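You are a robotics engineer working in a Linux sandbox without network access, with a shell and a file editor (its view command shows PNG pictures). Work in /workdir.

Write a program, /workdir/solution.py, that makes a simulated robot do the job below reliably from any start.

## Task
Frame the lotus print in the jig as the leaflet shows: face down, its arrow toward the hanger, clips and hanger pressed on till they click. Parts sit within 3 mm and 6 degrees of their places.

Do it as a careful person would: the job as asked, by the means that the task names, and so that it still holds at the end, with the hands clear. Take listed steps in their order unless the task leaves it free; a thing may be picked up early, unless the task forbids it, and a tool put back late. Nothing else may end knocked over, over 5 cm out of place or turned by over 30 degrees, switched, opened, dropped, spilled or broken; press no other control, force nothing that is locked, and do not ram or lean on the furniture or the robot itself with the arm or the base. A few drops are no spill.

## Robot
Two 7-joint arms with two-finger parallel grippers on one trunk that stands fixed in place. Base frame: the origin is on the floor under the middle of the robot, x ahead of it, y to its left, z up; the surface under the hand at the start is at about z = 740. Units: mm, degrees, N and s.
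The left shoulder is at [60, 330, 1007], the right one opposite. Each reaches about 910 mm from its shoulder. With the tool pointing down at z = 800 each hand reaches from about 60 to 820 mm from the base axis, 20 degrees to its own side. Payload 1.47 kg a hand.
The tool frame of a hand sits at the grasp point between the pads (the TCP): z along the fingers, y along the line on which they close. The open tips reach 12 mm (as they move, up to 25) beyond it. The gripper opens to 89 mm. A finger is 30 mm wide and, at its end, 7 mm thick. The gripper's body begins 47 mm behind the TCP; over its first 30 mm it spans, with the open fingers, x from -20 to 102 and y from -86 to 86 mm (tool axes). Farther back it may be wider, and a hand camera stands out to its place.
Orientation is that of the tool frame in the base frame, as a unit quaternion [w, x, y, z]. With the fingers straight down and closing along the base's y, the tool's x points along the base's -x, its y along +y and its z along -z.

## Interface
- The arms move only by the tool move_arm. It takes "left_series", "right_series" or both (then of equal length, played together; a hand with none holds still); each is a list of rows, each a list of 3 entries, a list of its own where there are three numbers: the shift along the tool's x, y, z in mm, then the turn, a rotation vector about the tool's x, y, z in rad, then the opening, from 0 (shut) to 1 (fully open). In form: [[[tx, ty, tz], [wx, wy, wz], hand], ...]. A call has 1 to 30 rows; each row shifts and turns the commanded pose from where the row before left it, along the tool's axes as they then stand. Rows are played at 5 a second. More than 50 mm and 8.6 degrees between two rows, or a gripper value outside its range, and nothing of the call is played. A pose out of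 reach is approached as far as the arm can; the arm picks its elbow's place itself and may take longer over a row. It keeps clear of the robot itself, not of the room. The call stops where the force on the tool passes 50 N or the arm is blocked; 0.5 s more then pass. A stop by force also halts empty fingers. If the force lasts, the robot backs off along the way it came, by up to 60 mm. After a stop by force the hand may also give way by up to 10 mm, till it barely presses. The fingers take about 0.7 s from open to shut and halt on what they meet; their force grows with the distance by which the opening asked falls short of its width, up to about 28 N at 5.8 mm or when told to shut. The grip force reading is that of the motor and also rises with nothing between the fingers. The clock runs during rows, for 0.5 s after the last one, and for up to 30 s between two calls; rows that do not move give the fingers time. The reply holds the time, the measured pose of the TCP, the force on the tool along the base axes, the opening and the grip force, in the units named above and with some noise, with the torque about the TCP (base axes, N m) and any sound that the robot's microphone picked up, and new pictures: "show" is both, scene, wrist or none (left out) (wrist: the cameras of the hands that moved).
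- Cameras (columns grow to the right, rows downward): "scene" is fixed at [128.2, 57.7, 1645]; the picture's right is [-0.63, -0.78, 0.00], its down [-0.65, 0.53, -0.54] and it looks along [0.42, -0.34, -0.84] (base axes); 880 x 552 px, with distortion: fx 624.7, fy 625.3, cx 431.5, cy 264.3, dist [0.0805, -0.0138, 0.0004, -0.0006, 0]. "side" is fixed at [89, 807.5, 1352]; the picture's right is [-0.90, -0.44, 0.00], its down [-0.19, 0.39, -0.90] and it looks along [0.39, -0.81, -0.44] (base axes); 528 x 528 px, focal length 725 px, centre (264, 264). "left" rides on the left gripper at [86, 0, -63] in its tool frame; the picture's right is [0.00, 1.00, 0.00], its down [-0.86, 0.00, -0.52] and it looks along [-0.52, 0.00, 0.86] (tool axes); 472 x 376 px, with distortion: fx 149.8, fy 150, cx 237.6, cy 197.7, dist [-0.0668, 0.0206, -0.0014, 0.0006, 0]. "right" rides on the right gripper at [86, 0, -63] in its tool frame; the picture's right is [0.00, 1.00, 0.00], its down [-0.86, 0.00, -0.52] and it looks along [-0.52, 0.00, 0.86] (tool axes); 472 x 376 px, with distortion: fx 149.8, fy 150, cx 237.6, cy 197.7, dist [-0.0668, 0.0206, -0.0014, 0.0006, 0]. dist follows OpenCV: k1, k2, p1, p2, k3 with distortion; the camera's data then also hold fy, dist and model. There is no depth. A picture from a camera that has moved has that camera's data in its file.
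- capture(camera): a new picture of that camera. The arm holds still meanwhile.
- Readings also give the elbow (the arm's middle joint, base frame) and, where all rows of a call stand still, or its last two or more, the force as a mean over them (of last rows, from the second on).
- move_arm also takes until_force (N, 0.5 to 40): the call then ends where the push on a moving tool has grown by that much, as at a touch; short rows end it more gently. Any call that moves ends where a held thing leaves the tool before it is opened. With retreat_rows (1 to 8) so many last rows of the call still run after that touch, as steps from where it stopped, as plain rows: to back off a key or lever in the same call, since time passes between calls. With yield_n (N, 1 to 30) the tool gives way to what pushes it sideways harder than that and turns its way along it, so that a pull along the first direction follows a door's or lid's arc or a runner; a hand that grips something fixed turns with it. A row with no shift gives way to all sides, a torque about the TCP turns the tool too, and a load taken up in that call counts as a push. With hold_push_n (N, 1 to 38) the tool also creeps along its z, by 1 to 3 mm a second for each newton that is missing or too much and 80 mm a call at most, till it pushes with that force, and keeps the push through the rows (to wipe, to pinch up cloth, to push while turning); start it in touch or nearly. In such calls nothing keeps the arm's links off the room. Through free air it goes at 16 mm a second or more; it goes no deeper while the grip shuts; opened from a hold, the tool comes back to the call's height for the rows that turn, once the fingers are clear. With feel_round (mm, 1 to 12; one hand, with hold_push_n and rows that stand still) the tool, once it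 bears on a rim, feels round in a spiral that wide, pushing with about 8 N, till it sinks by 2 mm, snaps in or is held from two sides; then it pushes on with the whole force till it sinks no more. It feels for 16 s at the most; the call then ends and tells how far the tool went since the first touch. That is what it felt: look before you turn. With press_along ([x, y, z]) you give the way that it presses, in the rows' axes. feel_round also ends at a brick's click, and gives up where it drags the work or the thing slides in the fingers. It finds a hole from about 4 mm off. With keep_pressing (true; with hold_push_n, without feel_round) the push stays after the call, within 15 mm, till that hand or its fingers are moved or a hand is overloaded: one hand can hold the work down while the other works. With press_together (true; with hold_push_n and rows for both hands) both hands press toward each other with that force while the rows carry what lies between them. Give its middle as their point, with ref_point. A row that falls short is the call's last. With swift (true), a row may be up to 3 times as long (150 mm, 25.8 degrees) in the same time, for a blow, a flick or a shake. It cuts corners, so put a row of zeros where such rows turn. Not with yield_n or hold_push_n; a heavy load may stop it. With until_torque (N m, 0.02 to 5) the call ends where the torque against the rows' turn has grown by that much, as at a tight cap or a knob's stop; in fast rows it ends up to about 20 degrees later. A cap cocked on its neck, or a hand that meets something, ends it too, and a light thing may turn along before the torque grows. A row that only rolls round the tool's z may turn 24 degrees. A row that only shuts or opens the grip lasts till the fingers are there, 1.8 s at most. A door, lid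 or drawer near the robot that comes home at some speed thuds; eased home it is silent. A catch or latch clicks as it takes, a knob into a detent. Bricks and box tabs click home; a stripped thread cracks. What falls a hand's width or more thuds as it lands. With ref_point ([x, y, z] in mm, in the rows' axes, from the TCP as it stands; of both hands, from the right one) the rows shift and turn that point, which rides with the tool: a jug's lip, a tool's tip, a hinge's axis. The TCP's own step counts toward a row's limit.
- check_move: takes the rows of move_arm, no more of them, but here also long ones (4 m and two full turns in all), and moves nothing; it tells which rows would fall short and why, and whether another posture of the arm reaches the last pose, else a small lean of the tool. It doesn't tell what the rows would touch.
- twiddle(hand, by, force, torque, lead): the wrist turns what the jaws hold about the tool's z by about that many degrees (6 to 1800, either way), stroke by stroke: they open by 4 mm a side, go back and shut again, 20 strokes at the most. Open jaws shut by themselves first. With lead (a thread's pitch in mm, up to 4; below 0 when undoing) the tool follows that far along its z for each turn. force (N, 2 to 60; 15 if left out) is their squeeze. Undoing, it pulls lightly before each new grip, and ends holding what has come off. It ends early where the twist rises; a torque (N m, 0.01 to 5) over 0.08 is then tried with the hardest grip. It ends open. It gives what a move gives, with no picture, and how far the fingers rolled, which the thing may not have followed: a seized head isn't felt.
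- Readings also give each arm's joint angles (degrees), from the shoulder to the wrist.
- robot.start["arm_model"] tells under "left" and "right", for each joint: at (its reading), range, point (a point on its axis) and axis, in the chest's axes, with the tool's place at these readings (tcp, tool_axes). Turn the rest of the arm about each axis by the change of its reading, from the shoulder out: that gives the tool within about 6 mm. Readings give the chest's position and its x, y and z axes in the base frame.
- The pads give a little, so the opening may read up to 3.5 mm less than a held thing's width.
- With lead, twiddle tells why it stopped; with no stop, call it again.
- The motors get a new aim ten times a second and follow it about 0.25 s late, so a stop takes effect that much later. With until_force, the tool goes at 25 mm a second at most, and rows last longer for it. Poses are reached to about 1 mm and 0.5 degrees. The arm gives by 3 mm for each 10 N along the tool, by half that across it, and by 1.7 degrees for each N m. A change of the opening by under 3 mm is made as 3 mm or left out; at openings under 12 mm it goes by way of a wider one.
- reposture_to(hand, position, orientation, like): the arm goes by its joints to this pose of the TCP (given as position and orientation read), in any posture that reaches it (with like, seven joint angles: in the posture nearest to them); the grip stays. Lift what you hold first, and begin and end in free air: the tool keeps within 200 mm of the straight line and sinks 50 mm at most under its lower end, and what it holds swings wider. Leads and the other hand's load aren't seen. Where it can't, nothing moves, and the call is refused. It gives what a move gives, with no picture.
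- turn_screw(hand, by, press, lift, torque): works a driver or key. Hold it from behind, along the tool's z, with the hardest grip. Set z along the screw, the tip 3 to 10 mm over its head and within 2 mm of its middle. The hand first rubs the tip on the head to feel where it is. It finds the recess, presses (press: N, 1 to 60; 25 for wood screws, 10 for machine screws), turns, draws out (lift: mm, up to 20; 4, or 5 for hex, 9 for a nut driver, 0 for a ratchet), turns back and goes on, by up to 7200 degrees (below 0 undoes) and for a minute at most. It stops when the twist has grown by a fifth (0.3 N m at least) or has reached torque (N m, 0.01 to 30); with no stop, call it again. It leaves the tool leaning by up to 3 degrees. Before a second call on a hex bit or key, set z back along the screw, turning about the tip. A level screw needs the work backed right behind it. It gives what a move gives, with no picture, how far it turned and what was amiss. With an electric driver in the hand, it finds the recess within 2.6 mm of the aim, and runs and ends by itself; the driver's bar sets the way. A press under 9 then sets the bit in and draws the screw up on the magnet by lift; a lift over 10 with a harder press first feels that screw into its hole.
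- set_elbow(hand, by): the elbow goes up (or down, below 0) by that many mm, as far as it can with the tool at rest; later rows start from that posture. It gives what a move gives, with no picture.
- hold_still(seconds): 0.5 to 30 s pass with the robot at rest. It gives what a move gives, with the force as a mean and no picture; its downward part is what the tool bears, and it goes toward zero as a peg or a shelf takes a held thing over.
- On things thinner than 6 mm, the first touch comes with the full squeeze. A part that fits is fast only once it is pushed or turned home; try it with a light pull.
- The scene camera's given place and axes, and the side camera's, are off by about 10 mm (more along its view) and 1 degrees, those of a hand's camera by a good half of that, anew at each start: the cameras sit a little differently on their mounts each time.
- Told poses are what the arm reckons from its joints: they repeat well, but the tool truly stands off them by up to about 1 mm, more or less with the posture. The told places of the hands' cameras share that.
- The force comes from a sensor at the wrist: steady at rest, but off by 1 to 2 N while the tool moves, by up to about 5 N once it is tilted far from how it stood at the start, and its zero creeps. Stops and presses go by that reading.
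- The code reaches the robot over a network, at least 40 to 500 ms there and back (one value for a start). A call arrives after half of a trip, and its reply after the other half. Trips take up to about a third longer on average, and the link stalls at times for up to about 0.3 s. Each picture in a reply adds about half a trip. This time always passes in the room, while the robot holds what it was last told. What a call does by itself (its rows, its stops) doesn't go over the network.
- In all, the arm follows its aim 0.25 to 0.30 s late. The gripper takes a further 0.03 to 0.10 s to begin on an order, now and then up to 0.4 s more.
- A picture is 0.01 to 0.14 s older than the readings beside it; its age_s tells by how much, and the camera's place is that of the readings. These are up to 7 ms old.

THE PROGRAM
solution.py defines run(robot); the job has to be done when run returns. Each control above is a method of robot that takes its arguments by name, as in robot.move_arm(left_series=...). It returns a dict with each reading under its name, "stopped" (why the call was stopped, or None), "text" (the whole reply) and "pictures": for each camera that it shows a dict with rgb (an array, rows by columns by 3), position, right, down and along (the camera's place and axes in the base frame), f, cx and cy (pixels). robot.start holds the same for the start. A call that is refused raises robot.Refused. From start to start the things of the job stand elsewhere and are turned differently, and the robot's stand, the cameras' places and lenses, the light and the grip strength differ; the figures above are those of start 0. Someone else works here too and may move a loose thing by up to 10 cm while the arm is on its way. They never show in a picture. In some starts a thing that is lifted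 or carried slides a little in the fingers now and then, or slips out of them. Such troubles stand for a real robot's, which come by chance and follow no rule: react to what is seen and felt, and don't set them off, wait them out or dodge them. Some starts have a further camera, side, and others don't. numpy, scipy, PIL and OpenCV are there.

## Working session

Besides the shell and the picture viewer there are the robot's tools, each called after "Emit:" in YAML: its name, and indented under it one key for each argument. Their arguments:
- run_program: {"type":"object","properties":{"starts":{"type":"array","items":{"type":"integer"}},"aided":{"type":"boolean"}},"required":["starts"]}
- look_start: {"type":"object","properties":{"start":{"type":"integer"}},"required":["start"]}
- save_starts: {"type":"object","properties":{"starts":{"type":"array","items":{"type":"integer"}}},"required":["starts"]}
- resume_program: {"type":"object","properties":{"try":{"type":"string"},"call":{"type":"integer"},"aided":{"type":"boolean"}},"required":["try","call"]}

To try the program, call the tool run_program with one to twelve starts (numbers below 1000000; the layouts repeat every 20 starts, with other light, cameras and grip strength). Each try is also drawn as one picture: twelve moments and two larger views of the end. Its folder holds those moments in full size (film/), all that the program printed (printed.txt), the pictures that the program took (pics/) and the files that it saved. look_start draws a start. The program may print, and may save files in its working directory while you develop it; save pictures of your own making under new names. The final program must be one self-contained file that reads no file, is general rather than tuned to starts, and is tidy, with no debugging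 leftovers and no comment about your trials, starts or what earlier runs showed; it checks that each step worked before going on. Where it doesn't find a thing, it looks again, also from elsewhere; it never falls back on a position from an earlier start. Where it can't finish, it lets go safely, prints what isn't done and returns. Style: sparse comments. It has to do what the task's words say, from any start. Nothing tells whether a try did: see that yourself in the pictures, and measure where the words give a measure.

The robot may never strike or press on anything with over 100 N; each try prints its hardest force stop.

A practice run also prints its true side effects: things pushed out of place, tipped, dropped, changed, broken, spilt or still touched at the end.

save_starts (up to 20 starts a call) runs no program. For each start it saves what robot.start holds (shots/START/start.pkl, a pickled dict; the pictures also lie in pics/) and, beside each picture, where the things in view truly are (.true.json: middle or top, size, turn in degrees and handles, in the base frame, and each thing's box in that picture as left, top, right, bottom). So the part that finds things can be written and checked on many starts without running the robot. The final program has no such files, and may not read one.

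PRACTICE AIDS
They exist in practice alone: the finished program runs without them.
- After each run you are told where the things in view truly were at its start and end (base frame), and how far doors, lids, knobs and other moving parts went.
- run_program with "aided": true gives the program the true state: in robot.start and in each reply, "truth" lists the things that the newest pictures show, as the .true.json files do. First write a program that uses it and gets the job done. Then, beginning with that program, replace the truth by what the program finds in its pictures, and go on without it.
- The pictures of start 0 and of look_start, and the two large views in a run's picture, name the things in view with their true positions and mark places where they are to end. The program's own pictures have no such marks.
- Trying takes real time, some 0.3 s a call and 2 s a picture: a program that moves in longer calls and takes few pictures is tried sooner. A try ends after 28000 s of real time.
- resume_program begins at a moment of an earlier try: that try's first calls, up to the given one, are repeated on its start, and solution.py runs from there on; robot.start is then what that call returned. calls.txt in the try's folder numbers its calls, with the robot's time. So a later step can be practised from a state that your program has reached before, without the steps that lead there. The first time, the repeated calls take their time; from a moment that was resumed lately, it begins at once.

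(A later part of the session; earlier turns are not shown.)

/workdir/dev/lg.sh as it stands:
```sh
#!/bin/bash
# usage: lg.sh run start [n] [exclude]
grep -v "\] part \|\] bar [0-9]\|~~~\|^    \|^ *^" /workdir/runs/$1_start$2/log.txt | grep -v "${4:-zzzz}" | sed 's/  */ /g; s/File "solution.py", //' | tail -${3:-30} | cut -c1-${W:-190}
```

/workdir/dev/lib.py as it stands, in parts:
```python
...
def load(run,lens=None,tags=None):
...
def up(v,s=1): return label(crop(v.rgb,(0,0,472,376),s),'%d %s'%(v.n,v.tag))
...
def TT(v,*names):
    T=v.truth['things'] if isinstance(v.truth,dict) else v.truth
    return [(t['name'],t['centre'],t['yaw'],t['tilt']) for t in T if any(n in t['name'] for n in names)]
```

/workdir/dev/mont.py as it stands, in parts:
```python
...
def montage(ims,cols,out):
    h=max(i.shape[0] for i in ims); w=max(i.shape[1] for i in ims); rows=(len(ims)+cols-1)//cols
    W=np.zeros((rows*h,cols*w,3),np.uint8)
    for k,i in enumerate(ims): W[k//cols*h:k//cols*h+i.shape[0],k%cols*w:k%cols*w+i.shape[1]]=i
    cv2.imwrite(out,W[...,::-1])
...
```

```bash
cd /workdir && cat src/p6_job.py
```

```text
# Seats in the jig's axes.
BAR_SEATS = {"right bar": ("long bar", flat(0, -SHORT, 0)), "left bar": ("long bar", flat(0, SHORT, 0, 180)),
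             "near bar": ("plain short bar", flat(-LONG, 0, 0, -90)), "far bar": ("pinned short bar", flat(LONG, 0, 0, 90))}
CORNERS = {"near right": (-1, -1), "near left": (-1, 1), "far right": (1, -1), "far left": (1, 1)}
PART_SEATS = {f"{name} key": ("key", flat(x * (LONG - 14), y * (SHORT - 14), BAR_HEIGHT - 6, -45 * x * y)) for name, (x, y) in CORNERS.items()}
PART_SEATS |= {f"{name} clip": ("clip", flat(x * 45, y * (SHORT - PIN_INSET), BAR_HEIGHT + 7, -90 * y)) for name, (x, y) in CORNERS.items()}
PART_SEATS["hanger"] = "hanger", flat(LONG - PIN_INSET, 0, BAR_HEIGHT + 7)
LAYERS = ("pane", "mount", "print", "backing")
LIP, REBATE_X, REBATE_Y = 4.0, LONG - BAR_WIDTH, SHORT - BAR_WIDTH
FORWARD, LEAN = 135.0, 35.0
BOARD = Body([box(-155, 155, -140, 140, -BOARD_HEIGHT, 0)])
LEAFLET = Body([box(190 + 10 * k, 600, -420, 420, -12, 17.3 * k + 5) for k in range(17)])
WALL = Body([box(-600, 600, -700, -335, -8, 900)])
SHEET_ROOM = Body([box(-SHEET_HALF - 1.5, SHEET_HALF + 1.5, -6, 6, 0, SHEET_HEIGHT + 1)])


class Bench:
    """What is known of the things on the table, and the looks that keep it up to date."""

    def __init__(self, robot):
        self.arm = Arm(robot)
        self.jig = self.rack = self.board = self.front = None
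        self.standing, self.room, self.loose, self.seated = dict.fromkeys(SLOTS, 0.0), {}, [], {}
        self.offsets, self.doubts = {True: [(0, 0)] * 2, False: [(-0.5, 0)] * 2}, []

    def fixtures(self):
        scene = [(JIG_BASE, self.jig), (JIG_BLOCKS, self.jig)]
        return scene + ([] if self.rack is None else [(PLATE, self.rack), (RAILS, self.rack)])

    def things(self, without=None):
        for thing, seat in self.seated.values():
            thing.T = self.jig @ seat
        if self.arm.held:
            self.arm.held.T = self.arm.pose @ self.arm.held.in_hand
        things = self.loose + [thing for thing, _ in self.seated.values()]
        return [(thing.body, thing.T) for thing in things if thing is not without]

    def opaque_sheets(self):
        return [(SHEETS[name], sheet_pose(self.rack, name, slid)) for name, slid in self.standing.items() if name != "pane" and self.rack is not None]

    def scene(self, without=None):
        """All that can hide a thing."""
        return self.fixtures() + self.opaque_sheets() + self.things(without)

    def bars(self, without=None):
        return [thing for thing in self.loose + [thing for thing, _ in self.seated.values()] if "bar" in thing.kind and thing is not without]

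    def ground(self, *without):
        """All that a loose thing may lie on."""
        scene = self.fixtures() + [(thing.body, self.jig @ seat) for thing, seat in self.seated.values() if thing.kind not in PARTS]
        scene += [(bar.body, bar.T) for bar in self.bars() if bar in self.loose and bar not in without]
        return Relief(scene + ([] if self.board is None else [(BOARD, self.board)]), self.jig[2, 3] - JIG_FLOOR)

    def relief(self, without=None, sheets=True):
        """All that the hand must keep clear of."""
        if self.jig is None:
            return Relief([(LEAFLET, shift(450, -260, TABLE + JIG_FLOOR))], TABLE + 160)
        scene = self.fixtures() + self.things(without if self.arm.held is None else self.arm.held)
        scene += [(PIN, thing.T @ shift(x, PIN_INSET, BAR_HEIGHT)) for thing in self.loose + [thing for thing, _ in self.seated.values()]
                  if thing is not without and thing is not self.arm.held for x in PINS.get(thing.kind, ())]
        if self.rack is None:
            scene += [(Body([box(-200, 200, -600, -160, 0, 130)]), self.jig), (LEAFLET, shift(*self.jig[:3, 3]))]
        else:
            scene += [(SHEET_ROOM, sheet_pose(self.rack, name, slid)) for name, slid in self.standing.items() if sheets]
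            scene += [(WALL, shift(*self.rack[:3, 3])), (LEAFLET, shift(min(self.jig[0, 3], self.rack[0, 3]), self.rack[1, 3] + 270, self.jig[2, 3]))]
        if self.board is not None:
            scene.append((BOARD, self.board))
        return Relief(scene, self.jig[2, 3] - JIG_FLOOR + (30 if self.board is None else 0))

    def see(self, target, yaw, height, back=40, pitch=5, width=WIDE):
        """Takes a picture of a target from about there, or from as near to that as the arm goes easily."""
        relief, options = self.relief(), []
        for swing, nearer in itertools.product((0, 20, -20, 45, -45), (0, 40, -40, 80, 120)):
            T = viewpoint(target + nearer * unit((SHOULDER - target) * (1, 1, 0)), yaw + swing, height, back, pitch)
            lift = max(12 - relief.hand_gap(T, width, 8, self.arm.load()), 0)
            T = shift(z=lift) @ T
            options.append((abs(swing) + abs(nearer) + lift + 200 * max(strain(T) - 0.5, 0), T))
        return self.arm.travel(min(options, key=lambda item: item[0])[1], relief, None if self.arm.held else width, look=True)

    def feel_height(self, point, yaw=180, above=14):
        """Lowers the shut fingers on a point of the jig; gives how far above it they touch."""
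        arm, T = self.arm, self.jig @ hand(np.asarray(point) + Z * tip_reach(0), yaw)
        arm.travel(shift(z=above) @ T, self.relief(), 0, 2)
        arm.zero = arm.force
        arm.touch(shift(z=-4) @ T)
        return arm.pose[2, 3] - T[2, 3]

    def calibrate(self):
        """Finds the jig, and on it how the camera sits on the hand."""
        for y in -260, -100, -420, -260:
            self.jig = None
            self.jig = rough_jig([self.see(np.array([490, y, TABLE]), 180, 400, 20, 15)])
            if self.jig is None:
                continue
            stations = (180, 230, 40, 15, WIDE), (120, 220, 50, 10, 40), (65, 170, 50, -5, WIDE), (215, 140, 60, 0, 16), (270, 160, 40, 0, WIDE)
            self.jig = fit_camera_and_jig([self.see(self.jig[:3, 3], *station) for station in stations])
            if self.jig is not None:
                height = self.feel_height((0, 0, 0))
                log('floor', P(self.jig), height)  #dbg
                self.arm.rise(40)
                if abs(height) < 3:
                    self.jig = shift(z=height) @ self.jig
                    return
        raise Trouble("the jig is not to be found")

    def sight_jig(self, view):
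        """Refits the jig in a picture; tells whether it is still about where it was."""
        for radii in (2, 1.5, 1.2), (5, 3, 2, 1.5, 1.2):
            jig, share, tried = fit_jig([view], self.jig, self.fixtures()[2:] + self.opaque_sheets() + self.things(), radii)
            log('jig', (inv(self.jig) @ jig)[:3, 3], share, tried)  #dbg
            if share > (0.8 if radii[0] == 2 else 0.55) and tried > 40:
                self.jig = jig
                return True
        return False

    def find_jig(self):
        for yaw in 180, 230, 130:
            view = self.see(self.jig[:3, 3], yaw, 300, 50, 10)
            if self.sight_jig(view):
                return
            before, rough = self.jig, rough_jig([view], self.opaque_sheets() + [(thing.body, thing.T) for thing in self.loose])
            for self.jig in nearby(flat(*rough[:2, 3], before[2, 3], yaw_of(rough)), 4) if rough is not None else ():
                if self.sight_jig(view):
                    return
            self.jig = before
        raise Trouble("the jig is not to be found")

    def find_rack(self):
        for y, yaw in (-280, 180), (-200, 220), (-340, 150):
            views = [self.see(self.jig[:3, 3] + (dx, y, 0), yaw + swing, 360, 60, 10) for dx, swing in ((0, 0), (-90, 40))]
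            rack = find_rack(views, self.jig, self.standing)
            if rack is not None:
                self.rack = rack
                return
        raise Trouble("the rack is not to be found")

    def sight_rack(self, views):
        """Refits the rack in some pictures; if it has been moved, finds it anew and gives up the step."""
        rack, share, tried = fit_rack(views, self.rack, self.standing, self.fixtures()[:2] + self.things(), (4, 3, 2, 1.5, 1.2))
        log('rack', (inv(self.rack) @ rack)[:3, 3], share, tried)  #dbg
        if share < 0.4 and tried > 40:
            self.find_rack()
            raise Trouble("the rack has been moved")
        self.rack = rack

    def find_bars(self):
        kinds = [kind for name, (kind, _) in BAR_SEATS.items() if name not in self.seated]
        halves = [LONG if kind == "long bar" else SHORT for kind in kinds]
        for dy, swing in (0, 0), (-90, -50), (50, 30):
            views = [self.see(self.jig[:3, 3] + (dx, y + dy, 0), yaw + swing, height, back, 10)
                     for dx, y, yaw, height, back in ((0, 290, 200, 330, 70), (-20, 260, 270, 280, 40))]
            found = find_bars(views, self.jig, halves)
            if len(found) == len(halves):
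                break
        else:
            raise Trouble("a bar is not to be found")
        found.sort(key=lambda item: (-item[0], pin_contrast(views, item[1])))
        self.loose = [thing for thing in self.loose if thing.kind in PARTS] + [Thing(kind, BARS[half], T) for kind, (half, T) in zip(kinds, found)]
        if self.board is None:
            middles = [bar.middle for bar in self.loose if bar.kind not in PARTS]
            self.board = flat(*np.median(middles, 0)[:2], self.jig[2, 3] - JIG_FLOOR + BOARD_HEIGHT, np.median([wrap(yaw_of(T), 180) for _, T in found]))
        for bar in self.bars():
            if bar in self.loose and abs(bar.T[2, 3] - self.board[2, 3]) < 3:
                bar.T = flat(*bar.T[:2, 3], self.board[2, 3], yaw_of(bar.T))

    def find_fallen_bar(self, bar):
        """Looks for a bar round the place where it was last, and for the loose bars that it may have struck."""
        for swing in 0, 50, -50:
            views = [self.see(np.r_[bar.middle[:2], self.jig[2, 3]], yaw + swing, height, 60, 10) for yaw, height in ((170, 280), (260, 230))]
            self.sight_jig(views[0])
            self.loose.remove(bar)
            T = find_fallen_bar(views, bar, self.ground(), self.scene())
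            self.loose.append(bar)
            if T is None:
                continue
            bar.T = T
            for other in [other for other in self.bars(bar) if other in self.loose and apart(other.middle, bar.middle) < 170]:
                ground = self.ground(other, bar)
                score, T = settle_bar(views, other.body, other.T, ground, self.scene(other))
                T = T if score > 0.5 else find_fallen_bar(views, other, ground, self.scene(other))
                other.T = other.T if T is None else T
            return
        self.find_bars()

    def find_in_slot(self, sheet):
        """Tells whether a lost sheet stands in its slot."""
        middle = apply(self.rack, (SHEET_X - 20, SLOTS[sheet.kind], 0))
        views = [self.see(middle + y * Y, 180 + y / 4, 260, 50, 10) for y in (-110, 40, 110)]
        slid, share = find_in_slot(views, sheet.kind, self.rack, self.fixtures() + self.opaque_sheets())
        if share > 0.45:
            self.loose.remove(sheet)
            self.standing[sheet.kind] = slid
        return share > 0.45

    def find_sheet(self, sheet):
        """Looks for a sheet round the place where it was last: lying, leaning or in its slot."""
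        name, level = sheet.kind, self.rack[2, 3]
        railed = self.standing.pop(name, None) is not None
        self.loose = [thing for thing in self.loose if thing is not sheet] + [sheet]
        if railed and self.find_in_slot(sheet):
            return
        yaw, ground, foot = bearing(sheet.T[:, 0]), self.ground(), grid(shift(), (-88, 89), (-63, 64), 6).reshape(-1, 3)
        for swing, spread, least in (0, 1, 0.5), (35, 1.5, 0.4), (-35, 2.2, 0.25):
            views = [self.see(np.r_[sheet.middle[:2], level] + y * Y, 180 + swing + y / 4, 270, 50, 10) for y in (-120, -10, 100)]
            self.sight_jig(views[2])
            places = grid(shift(*sheet.middle[:2]), (-30 * spread, 31 * spread), (-120 * spread, 71 * spread), 10).reshape(-1, 3)
            starts = [ground.resting(flat(*place, yaw + 7 * spread * k), foot) @ lying(name) for place in places for k in range(-3, 4)]
            starts += [flat(*place + level * Z, yaw_of(self.rack)) @ turn(X * lean) for place in places for lean in range(-40, 41, 8)]
            T, evidence = find_sheet(views, name, starts, self.opaque_sheets())
            if evidence > least:
                break
        else:
            if not railed and self.find_in_slot(sheet):
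                return
            raise Lost(sheet, "is not to be found")
        turned = [T @ flip for flip in SHEET_FLIPS if name == "print" and shows_arrow(views, T @ flip)]
        sheet.T = turned[0] if turned else T @ SHEET_FLIPS[int(name == "print" and T[2, 1] < 0 and tilt_of(T) > 45)]
        slid = inv(sheet_pose(self.rack, name)) @ T
        log('sheet found', name, P(inv(self.jig) @ sheet.T @ inv(lying(name))), P(slid), len(turned))  #dbg
        if tilt_of(slid) < 9 and abs(slid[1:3, 3]).max() < 6:
            self.loose.remove(sheet)
            self.standing[name] = slid[0, 3]

    def find_parts(self):
        """Looks for the loose small parts round the rack."""
        yaw = yaw_of(self.rack)
        if self.standing:
            stations = [(SHEET_X, y, 180, 235, 20, 10) for y in (140, 60, 0, -60, -150)]
        else:
            stations = [(SHEET_X, y, 180, 200, 30, 5) for y in (130, 0, -140)]
        stations += [(-100, -130, 130, 200, 50, 5), (-120, 0, 200, 200, 20, 5), (-110, 120, 270, 200, 50, 5)]
        views = [self.see(apply(self.rack, (x, y, 0)), yaw + swing, *rest) for x, y, swing, *rest in stations]
        self.loose = [thing for thing in self.loose if thing.kind not in PARTS or apply(inv(self.rack), thing.middle)[1] > 200]
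        self.sight_rack(views)
        self.front = self.front or table_front(views, self.rack)
        self.room = self.room or {name: room_behind(views, self.rack, name, self.scene()) for name in self.standing}
        for kind in COUNTS:
            self.collect(views, kind, grid(self.rack, (-235, 200), (-250, 200), 2))

    def look_round(self, place, kind):
        """Looks for a small part that has gone astray near a place."""
        place = np.r_[place[:2], self.jig[2, 3]]
        views = [self.see(place, yaw, height, 50, 5) for yaw, height in ((130, 210), (230, 210), (290, 260))]
        self.collect(views, kind, grid(shift(*place), (-160, 160), (-160, 160), 2))

    def collect(self, views, kind, points):
        """Adds to the loose things the likeliest parts of a kind that the views show, as many as are missing."""
        known = self.loose + [thing for thing, _ in self.seated.values()]
        wanted = COUNTS[kind] - sum(thing.kind == kind for thing in known)
        scene, ground, found = self.scene(), self.ground(), []
        points = points[points[..., 0].max(1) > self.front]
        points[..., 2] = ground.height(points) + 6
        for strength, point in spot_parts(views, kind, points, self.opaque_sheets()):
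            if sum(score > 0.6 for score, _ in found) >= wanted or strength < 0.3:
                break
            if any(thing.kind in PARTS and thing.body.distance(thing.T, point) < 8 for thing in known + [part for _, part in found]):
                continue
            T, sure = find_part(views, kind, point, scene, ground)
            if sure > (0.3 if kind == "hanger" else 0.5):
                found.append((strength * sure, Thing(kind, PARTS[kind], T)))
        self.loose += [part for _, part in sorted(found, key=lambda item: -item[0])[:wanted]]

    def inspect(self, part):
        """Measures a small part from close by, from two sides."""
        relief, point, options = self.relief(), part.middle, []
        hiding = self.opaque_sheets() + self.fixtures()
        for yaw, pitch, back in itertools.product(range(0, 360, 20), (0, 15), (45, 15)):
            T = viewpoint(point, yaw, 115, back, pitch)
            lift = max(10 - relief.hand_gap(T, WIDE), 0)
            T = shift(z=lift) @ T
            eye = apply(T, MOUNT[:3, 3])
            if strain(T) < 0.8 and in_sight(eye, point + [(0, 0, 3), (9, 0, 3), (-9, 0, 3), (0, 9, 3), (0, -9, 3)], hiding):
                options.append((lift + 0.2 * pitch + 0.3 * (45 - back) + 20 * strain(T), unit(point - eye), T))
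        if not options:
            raise Trouble(f"the {part.kind} is out of sight")
        now = wrist_turn(self.arm.pose)
        first = min(options, key=lambda item: item[0] + 0.08 * abs(wrist_turn(item[2]) - now))
        second = min(options, key=lambda item: item[0] + 150 * abs(np.linalg.norm(item[1] - first[1]) - 0.5)
                     + 0.08 * abs(wrist_turn(item[2]) - wrist_turn(first[2])))
        views = [self.arm.travel(T, relief, WIDE, look=True) for _, _, T in (first, second)]
        ground = self.ground()
        points = grid(shift(*point), (-30, 31), (-30, 31), 1.5)
        points[..., 2] = ground.height(points) + 6
        spots = [spot for strength, spot in spot_parts(views, part.kind, points, self.opaque_sheets()) if strength > 0.3]
        fits = []
        for spot in [point] + sorted(spots, key=lambda spot: apart(spot, point))[:2]:
            fits.append(find_part(views, part.kind, spot, self.scene(part), ground))
            if fits[-1][1] > 0.6:
                break
        T, sure = max(fits, key=lambda item: item[1])
        if sure < (0.3 if part.kind == "hanger" else 0.45):
            raise Lost(part)
        part.T = T @ turn(X * 180) if part.kind == "key" and T[2, 2] < 0 else T
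```

```bash
cd /workdir && W=170 dev/lg.sh 019 42 70; cat dev/lib.py
```

```text
[c70 p31] jig [-1.23 0.27 0. ] 0.92 111.0
[c70 p31] fallen bar (485.0 -292.2 760.3 y-89.7 t14.0) 0.53 [0.81 0.79 0.57 0.57 0.52 0.46 0.66 0.75 0.54 0.52 0.51 0.46]
[c72 p33] jig [ 0.08 -0.09 0. ] 0.84 132.0
[c72 p33] fallen bar (487.1 -291.3 769.8 y-88.5 t20.6) 0.5 [0.56 0.58 0.65 0.64 0.57 0.52 0.56 0.58 0.65 0.64 0.57 0.52]
[c74 p35] jig [0.11 0.01 0. ] 0.96 136.0
[c74 p35] fallen bar (489.9 -292.4 759.8 y-90.1 t7.2) 0.62 [0.68 0.54 0.62 0.6 0.51 0.49 0.68 0.54 0.62 0.6 0.51 0.49]
[c74 p35] TRUTH ('plain short frame bar', [507.0, -291.0, 760.0], -90.0, 0) mine [ 506. -293. 770.] -90 7
[c75 p36] bar again [-2.88 -0.42 -0.37] [-0.26 -0.01 0.32] 0.41
[c75 p36] Traceback (most recent call last):
 line 2240, in attempt
 line 1731, in seat_bar
 line 1684, in pick_bar
<run_path>.Lost: the plain short bar is not where it was

[c76 p37] bar again [-2.85 -0.27 -0.51] [-0.37 0.01 0.67] 0.52
[c78 p37] take plain short bar 28.0 0.0 [-0.39 0.22 1.72] [ 0. -0.9 3.4]
[c79 p37] Traceback (most recent call last):
 line 2240, in attempt
 line 1731, in seat_bar
 line 1686, in pick_bar
 line 712, in take
<run_path>.Lost: the plain short bar was missed by the fingers

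[c82 p39] jig [0.26 0.15 0. ] 0.73 110.0
[c82 p39] jig [4.56 0.17 0. ] 0.91 110.0
[c82 p39] fallen bar (490.2 -287.7 760.3 y-89.4 t14.1) 0.51 [0.62 0.83 0.62 0.54 0.45 0.57 0.84 0.86 0.59 0.42 0.66 0.56]
[c84 p41] jig [ 0.32 -0.19 0. ] 0.88 128.0
[c84 p41] fallen bar (521.7 -290.3 771.3 y94.1 t16.9) 0.38 [0.61 0.5 0.6 0.54 0.5 0.8 0.61 0.54 0.46 0.58 0.52 0.47]
[c86 p43] jig [ 0.14 0.03 -0. ] 0.98 130.0
[c86 p43] fallen bar (526.0 -292.9 773.8 y91.9 t42.4) 0.54 [0.65 0.61 0.63 0.6 0. 0.66 0.64 0.64 0.64 0.61 0.63 0.59]
[c92 p49] TRUTH ('plain short frame bar', [513.0, -290.0, 760.0], -89.0, 0) mine [ 506. -290. 770.] -89 7
[c92 p49] Traceback (most recent call last):
 line 2239, in attempt
 line 2231, in recover
 line 2379, in _ffb2
 line 1521, in find_fallen_bar
 line 1494, in find_bars
<run_path>.Trouble: a bar is not to be found

[c94 p50] bar again [ 5.23 1.84 -0.08] [-0.01 -0.03 -0.26] 0.41
[c94 p50] Traceback (most recent call last):
 line 2240, in attempt
 line 1731, in seat_bar
 line 1684, in pick_bar
<run_path>.Lost: the plain short bar is not where it was

[c98 p52] jig [-0.27 0.09 0. ] 0.91 109.0
[c98 p52] fallen bar (494.2 -290.4 764.2 y-88.8 t12.1) 0.73 [0.82 0.77 0.45 0.43 0.51 0.47 0.69 0.83 0.49 0.42 0.64 0.54]
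[c98 p52] TRUTH ('plain short frame bar', [513.0, -290.0, 760.0], -89.0, 0) mine [ 513. -290. 770.] -89 12
[c99 p53] bar again [1.42 0.58 0.04] [-0.06 0.01 1.04] 0.55
[c101 p53] take plain short bar 28.0 0.0 [-0.08 0.55 0.68] [-0.4 0.3 0.1]
[c102 p53] Traceback (most recent call last):
 line 2240, in attempt
 line 1731, in seat_bar
 line 1686, in pick_bar
 line 712, in take
<run_path>.Lost: the plain short bar was missed by the fingers

[c106 p55] jig [-0.09 -0.21 0. ] 0.91 116.0
[c106 p55] fallen bar (527.6 -296.0 773.2 y90.6 t19.5) 0.56 [0.5 0.53 0.52 0.62 0.48 0.59 0.55 0.55 0.51 0.54 0.45 0.55]
[c106 p55] TRUTH ('plain short frame bar', [512.0, -290.0, 760.0], -90.0, 0) mine [ 509. -296. 776.] 91 20
[c107 p56] bar again [-2.81 0.25 -0.37] [-0.38 0.02 1.14] 0.32
[c107 p56] Traceback (most recent call last):
 line 2240, in attempt
 line 1731, in seat_bar
 line 1684, in pick_bar
<run_path>.Lost: the plain short bar is not where it was

[c109 p57] real 408.58 ['near bar', 'far bar']
import glob,pickle,sys,time,json,os
for _f in sorted(glob.glob('/workdir/src/p*.py')): exec(compile(open(_f).read(),_f,'exec'))
from mont import montage,crop
np.set_printoptions(suppress=True,linewidth=170,precision=2)
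def overlay(v,items,box=None,s=4,col=(0,255,255),cam=False,gamma=1,creases=False,others=()):
    items=items if cam else [(b,v.seen(T)) for b,T in items]
    oth=[(b,v.seen(T)) for b,T in others]
    pts=[v.outline(b,T,items[:i]+items[i+1:]+oth,1.2,creases)[1] for i,(b,T) in enumerate(items)]
    pts=np.concatenate(pts) if pts else np.zeros((0,2))
    x0,y0,x1,y1=box if box is not None else (0,0,472,376)
    x0=min(max(x0,0),460);y0=min(max(y0,0),366); x1=max(x1,x0+5); y1=max(y1,y0+5)
    im=cv2.resize((255*(v.image.clip(0,255)/255.)**gamma).astype(np.uint8)[y0:y1,x0:x1],None,fx=s,fy=s,interpolation=cv2.INTER_CUBIC)
    for a,b in (pts-[x0,y0]+0.5)*s-0.5:
        if 0<=b<im.shape[0]-1 and 0<=a<im.shape[1]-1: im[int(round(b)),int(round(a))]=col
    return np.ascontiguousarray(im[::-1,::-1])
def around(v,p,r):
    a,b=v.project(np.array(p,float)).astype(int); return (a-r,b-r,a+r,b+r)
def label(im,t,y=12):
    im=np.ascontiguousarray(im); cv2.putText(im,str(t),(2,y),0,0.45,(255,255,0),1); return im
def load(run,lens=None,tags=None):
    lens0=lens; lens=lens or newlens(); out=[]
    for f in sorted(glob.glob(glob.glob('/workdir/runs/'+run)[0]+'/views/*.pkl')):
        p,w,tag,truth,*more=pickle.load(open(f,'rb'))
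        if tags and not tag.startswith(tuple(tags)): continue
        v=View(p,more[0] if more else None,w,lens)
        if not more: v.reading=v.told@inv(shift(-1.9,0,3.7)@MOUNT if run.endswith('t13') else MOUNT)
        v.state=more[1] if len(more)>1 else None
        if v.state: v.lens=v.state['lens'] if lens0 is None else lens; tag=tag+'/'.join(v.state['stack'][-5:-1])
        v.tag=tag; v.truth=truth; v.n=int(os.path.basename(f)[:3]); out.append(v)
    return out
def up(v,s=1): return label(crop(v.rgb,(0,0,472,376),s),'%d %s'%(v.n,v.tag))
def P(T): return '(%.1f %.1f %.1f y%.1f t%.1f)'%(*T[:3,3],yaw_of(T),tilt_of(T))
def log(*a): print(*[round(float(v),2) if isinstance(v,(float,np.floating)) else v for v in a])
def tr(v,n): return [t for t in v.truth if n in t['name']]
cv2.setNumThreads(1)
def newlens(): return {'told':MOUNT.copy(),'mount':MOUNT,'gain':np.ones(3,np.float32)}
def scatter(sets,xr,yr,n=420,step=(0.2,0.2)):
    im=np.full((n,n,3),255,np.uint8); px=lambda x:int((x-xr[0])/(xr[1]-xr[0])*n); py=lambda y:int(n-(y-yr[0])/(yr[1]-yr[0])*n)
    for x in np.arange(xr[0],xr[1],step[0]): cv2.line(im,(px(x),0),(px(x),n),(220,)*3); cv2.putText(im,'%.3g'%round(x,3),(px(x),n-3),0,0.35,(0,0,0))
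    for y in np.arange(yr[0],yr[1],step[1]): cv2.line(im,(0,py(y)),(n,py(y)),(220,)*3); cv2.putText(im,'%.3g'%round(y,3),(0,py(y)),0,0.35,(0,0,0))
    for Q,col in sets:
        for x,y in Q:
            if 0<=px(x)<n and 0<=py(y)<n: im[py(y),px(x)]=col
    return im
def job(st):
    j=Job.__new__(Job); j.arm=Arm.__new__(Arm); j.arm.held=None; j.arm.failed=[]; j.front=st.get('front',0)
    j.jig,j.rack,j.board,j.standing,j.room=st['jig'],st['rack'],st['board'],dict(st['standing']),dict(st['room'])
    def th(k,T): return Thing(k,PARTS[k] if k in PARTS else SHEETS[k] if k in SHEETS else BARS[LONG if k=='long bar' else SHORT],T)
    j.loose=[th(*a[:2]) for a in st['loose']]; j.seated={k:(th(kind,j.jig@s),s) for k,(kind,s) in st['seated'].items()}
    return j
def TT(v,*names):
    T=v.truth['things'] if isinstance(v.truth,dict) else v.truth
    return [(t['name'],t['centre'],t['yaw'],t['tilt']) for t in T if any(n in t['name'] for n in names)]
```

```bash
cd /workdir && W=170 dev/lg.sh 019 42 400 | head -60 | grep -v "^ line\|Traceback\|^$"; cd dev; cat > t70.py <<'E'
from lib import *
V=load('019_start42')
ims=[up(V[i],1.5) for i in (27,28,29,30,33,34)]
cv2.imwrite('/workdir/v/a.png',montage(ims,3)[...,::-1])
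for i in range(24,35): print(i,V[i].tag,TT(V[i],'bar'))
E
python3 t70.py; cat mont.py
```

```text
[c2 p1] rough jig (617.5 -285.0 748.4 y0.0 t0.0) 0.91
[c7 p6] rough jig (607.5 -290.0 748.4 y0.0 t0.0) 0.95
[c7 p6] calibrate [ 4.97 1.56 8.89 -0.31 0.1 0.17 0.37 -0.04 0.56 -0. 0.01 0.22] [0.97 0.63 0.97 0. ]
[c10 p6] floor (607.9 -290.0 752.6 y0.2 t0.0) -0.62
[c14 p8] rack (604.9 -569.0 747.9 y-3.0 t0.0) (608.0 -564.4 747.9 y0.2 t0.0) 0.73
[c16 p10] CKPT right bar 16
[c17 p11] bar again [-0.03 0.2 0.3 ] [ 0.12 -0. -0.01] 0.93
[c19 p11] take long bar 28.0 28.0 [-0.19 0.41 0.06] [-0.5 0. 0.3]
[c20 p12] jig [0.71 0.27 0. ] 0.93 86.0
[c20 p12] in hand long bar [ 0.09 -0.03 -0.2 -0.04 -0.08 0.05] [0.82] [234.]
[c22 p12] bar down [0.72 0.21 0.37] [-0.3 -0.2 0.1] [0.02, -0.05, 0.0]
[c25 p13] jig [-0.41 -0.46 0. ] 0.79 195.0
[c25 p13] jig [-0.38 -0.46 0. ] 0.8 195.0
[c25 p13] bar seated right bar [0.51 0.21 0.22] [-0.15 -0.09 -0.13] 0.96 0.52
[c25 p13] CKPT left bar 25
[c26 p14] bar again [ 0.97 0. -0.07] [-0.03 0.02 -0.08] 0.98
[c28 p14] take long bar 28.0 28.0 [-0.23 0.08 -0.24] [ 0.5 -0.4 0.7]
[c29 p14] DROPPED long bar 12 28 (620.5 -91.3 782.0 y-90.9 t0.1)
<run_path>.Lost: the long bar was dropped
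[c32 p16] jig [ 0.4 -0.16 0. ] 0.76 130.0
[c32 p16] jig [ 0.4 -0.16 0. ] 0.75 130.0
[c32 p16] fallen bar (628.4 -65.2 762.0 y-76.5 t0.0) 0.83 [0.85 0.85 0.84 0.64 0. 0.67 0.84 0.83 0.83 0.66 0.67 0.69]
[c32 p16] TRUTH ('long frame bar', [645.0, -61.0, 772.0], -77.0, 0) mine [645. -61. 771.] -77 0
[c33 p17] bar again [-0.14 0.17 0.1 ] [0.12 0.02 0.05] 0.85
[c35 p17] take long bar 28.0 28.0 [-0.04 -0.28 -1.03] [-0.1 -0.1 0.6]
[c36 p18] jig [-0.34 0.88 0. ] 0.82 114.0
[c36 p18] in hand long bar [-0.41 -0.24 -0.39 -0. -0.13 -0.05] [0.89] [233.]
[c38 p18] bar down [-0.11 0.6 0.67] [-0.1 0.2 0.6] [-0.05, -0.09, 0.0]
[c41 p19] jig [-0.21 -0.39 0. ] 0.74 167.0
[c41 p19] jig [-0.28 -0.39 0. ] 0.72 167.0
[c41 p19] bar seated left bar [ 0.03 0.59 -0.01] [-0.29 -0.06 0.47] 0.9 1.63
[c41 p19] CKPT near bar 41
[c42 p20] bar again [-0.35 0.15 0.34] [ 0.15 0.01 -0.07] 0.91
[c44 p20] take plain short bar 28.0 28.0 [-0.43 0.2 -0.03] [0.2 0.1 0.3]
[c45 p20] DROPPED plain short bar 14 16 (488.1 -289.9 776.5 y-90.0 t0.3)
<run_path>.Lost: the plain short bar was dropped
[c48 p22] jig [-0.08 0.06 0. ] 0.96 108.0
[c48 p22] fallen bar (487.2 -290.4 760.2 y-89.9 t14.1) 0.73 [0.8 0.77 0.78 0.5 0.54 0.56 0.8 0.77 0.78 0.5 0.54 0.56]
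[c48 p22] TRUTH ('plain short frame bar', [507.0, -290.0, 760.0], -90.0, 0) mine [ 506. -290. 765.] -90 14
[c49 p23] bar again [ 0.66 0.9 -0.1 ] [ 0.01 0.02 -0.29] 0.7
[c51 p23] take plain short bar 28.0 0.0 [ 0.44 -1.74 5.68] [-1. 0.5 1.6]
import sys,pickle,numpy as np,cv2
def montage(ims,cols,out):
    h=max(i.shape[0] for i in ims); w=max(i.shape[1] for i in ims); rows=(len(ims)+cols-1)//cols
    W=np.zeros((rows*h,cols*w,3),np.uint8)
    for k,i in enumerate(ims): W[k//cols*h:k//cols*h+i.shape[0],k%cols*w:k%cols*w+i.shape[1]]=i
    cv2.imwrite(out,W[...,::-1])
def crop(rgb,box,s,flip=True):
    x0,y0,x1,y1=box; a=rgb[y0:y1,x0:x1]
    a=cv2.resize(a,None,fx=s,fy=s,interpolation=cv2.INTER_CUBIC)
    return np.ascontiguousarray(a[::-1,::-1]) if flip else a
def ortho(c,x0,x1,y0,y1,z,s,grid=10):
    xs=np.arange(x1,x0,-1/s); ys=np.arange(y1,y0,-1/s)
    P=np.stack(np.broadcast_arrays(xs[:,None],ys[None],np.array(z,float)),-1); uv=c.project(P).astype(np.float32)
    im=cv2.remap(c.rgb,uv[...,0],uv[...,1],cv2.INTER_CUBIC)
    if grid:
        for x in np.arange(np.ceil(x0/grid)*grid,x1,grid):
            for y in np.arange(np.ceil(y0/grid)*grid,y1,grid):
                cv2.circle(im,(int(round((y1-y)*s)),int(round((x1-x)*s))),1,(255,255,0),-1)
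            cv2.putText(im,'%d'%x,(0,int((x1-x)*s)+4),0,0.35,(255,0,255),1)
        for y in np.arange(np.ceil(y0/grid/2)*grid*2,y1,grid*2): cv2.putText(im,'%d'%y,(int((y1-y)*s)-12,10),0,0.35,(255,0,255),1)
    return imTraceback (most recent call last):
  File "/workdir/dev/t70.py", line 4, in <module>
    cv2.imwrite('/workdir/v/a.png',montage(ims,3)[...,::-1])
                                   ~~~~~~~^^^^^^^
TypeError: montage() missing 1 required positional argument: 'out'
```

```bash
cd /workdir/dev; cat > t70.py <<'E'
from lib import *
V=load('019_start42')
ims=[up(V[i],1.5) for i in (20,21,22,23)]
montage(ims,2,'/workdir/v/a.png')
for i in range(19,26): print(i,V[i].tag,TT(V[i],'bar'))
E
python3 t70.py; cat t62.py; grep -c . ../runs/019_start42/calls.txt; grep -i "stop" ../runs/019_start42/calls.txt | head
```

```text
19 pick_bar/travel/_play6/_play2 [('long frame bar', [609.0, -215.0, 762.0], -180.0, 0), ('pinned short frame bar', [639.0, 31.0, 756.0], 172.0, 0), ('long frame bar', [610.0, -365.0, 762.0], 0.0, 0), ('plain short frame bar', [633.0, -99.0, 754.0], -9.0, 0)]
20 see/travel/_play6/_play2 [('long frame bar', [609.0, -215.0, 762.0], -180.0, 0), ('pinned short frame bar', [639.0, 31.0, 756.0], 172.0, 0), ('long frame bar', [609.0, -366.0, 762.0], 0.0, 0), ('plain short frame bar', [507.0, -290.0, 760.0], -90.0, 0)]
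21 see/travel/_play6/_play2 [('long frame bar', [609.0, -215.0, 762.0], -180.0, 0), ('pinned short frame bar', [639.0, 31.0, 756.0], 172.0, 0), ('long frame bar', [609.0, -366.0, 762.0], 0.0, 0), ('plain short frame bar', [507.0, -290.0, 760.0], -90.0, 0)]
22 pick_bar/travel/_play6/_play2 [('long frame bar', [609.0, -215.0, 762.0], -180.0, 0), ('pinned short frame bar', [639.0, 31.0, 756.0], 172.0, 0), ('long frame bar', [609.0, -366.0, 762.0], 0.0, 0), ('plain short frame bar', [507.0, -290.0, 760.0], -90.0, 0)]
23 see/travel/_play6/_play2 [('long frame bar', [609.0, -215.0, 762.0], -180.0, 0), ('pinned short frame bar', [639.0, 31.0, 756.0], 172.0, 0), ('long frame bar', [609.0, -366.0, 762.0], 0.0, 0), ('plain short frame bar', [508.0, -290.0, 760.0], -89.0, 0)]
24 see/travel/_play6/_play2 [('long frame bar', [609.0, -215.0, 762.0], -180.0, 0), ('pinned short frame bar', [639.0, 31.0, 756.0], 172.0, 0), ('long frame bar', [609.0, -366.0, 762.0], 0.0, 0), ('plain short frame bar', [508.0, -290.0, 760.0], -89.0, 0)]
25 pick_bar/travel/_play6/_play2 [('long frame bar', [609.0, -215.0, 762.0], -180.0, 0), ('pinned short frame bar', [639.0, 31.0, 756.0], 172.0, 0), ('long frame bar', [609.0, -366.0, 762.0], 0.0, 0), ('plain short frame bar', [508.0, -290.0, 760.0], -89.0, 0)]
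from lib import *
from multiprocessing import Pool
import lib
def one(a):
    run,n=a; vs=load(run); V=vs[n:n+2]; out=[]
    lib.log=lambda *a: out.append(' '.join(str(x) for x in a))
    j=job(V[0].state); it=iter(V*3); j.see=lambda *a:next(it); j.find_bars=lambda:out.append('FAIL')
    c=apply(V[0].camera,(0,0,0))
    bar=min([b for b in j.bars() if b in j.loose],key=lambda b:apart(b.middle,(V[0].camera[:3,3]+V[1].camera[:3,3])/2-[30,30,0]))
    t=time.time(); j.find_fallen_bar(bar)
    s='%s %d %s %.1fs '%(run,n,bar.kind,time.time()-t)
    for b in j.loose:
        if 'bar' in b.kind:
            m=apply(b.T,(0,17,10.5 if b.kind in PINS else 8)); q=min(TT(V[1],b.kind.split()[0]),key=lambda q:apart(q[1],m))
            s+=' [%s %s y%.0f t%.0f]'%(b.kind[:3],(m-q[1]).round(0),wrap(yaw_of(b.T)-q[2]),tilt_of(b.T)-q[3])
    if j.loose and bar in j.loose and run=='018_start37':
        j.shove=lambda a,b:out.append('shove %s %s'%(P(a),P(b))); j.find_fallen_bar=lambda b:0; t=time.time(); j.free_bar(bar,BAR_SEATS['left bar'][1]); out.append(str(time.time()-t))
    return [s]+[o for o in out if not o.startswith('jig')]
C=[]
for r in '018_start21','018_start23','018_start32','018_start37':
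    ns=[v.n for v in load(r) if 'find_fallen_bar' in v.state['stack'] and 'find_bars' not in v.state['stack']]
    C+=[(r,n) for n in ns[::2]][:4]
for o in Pool(8).map(one,C): print(*o,sep='\n   ')
109
```

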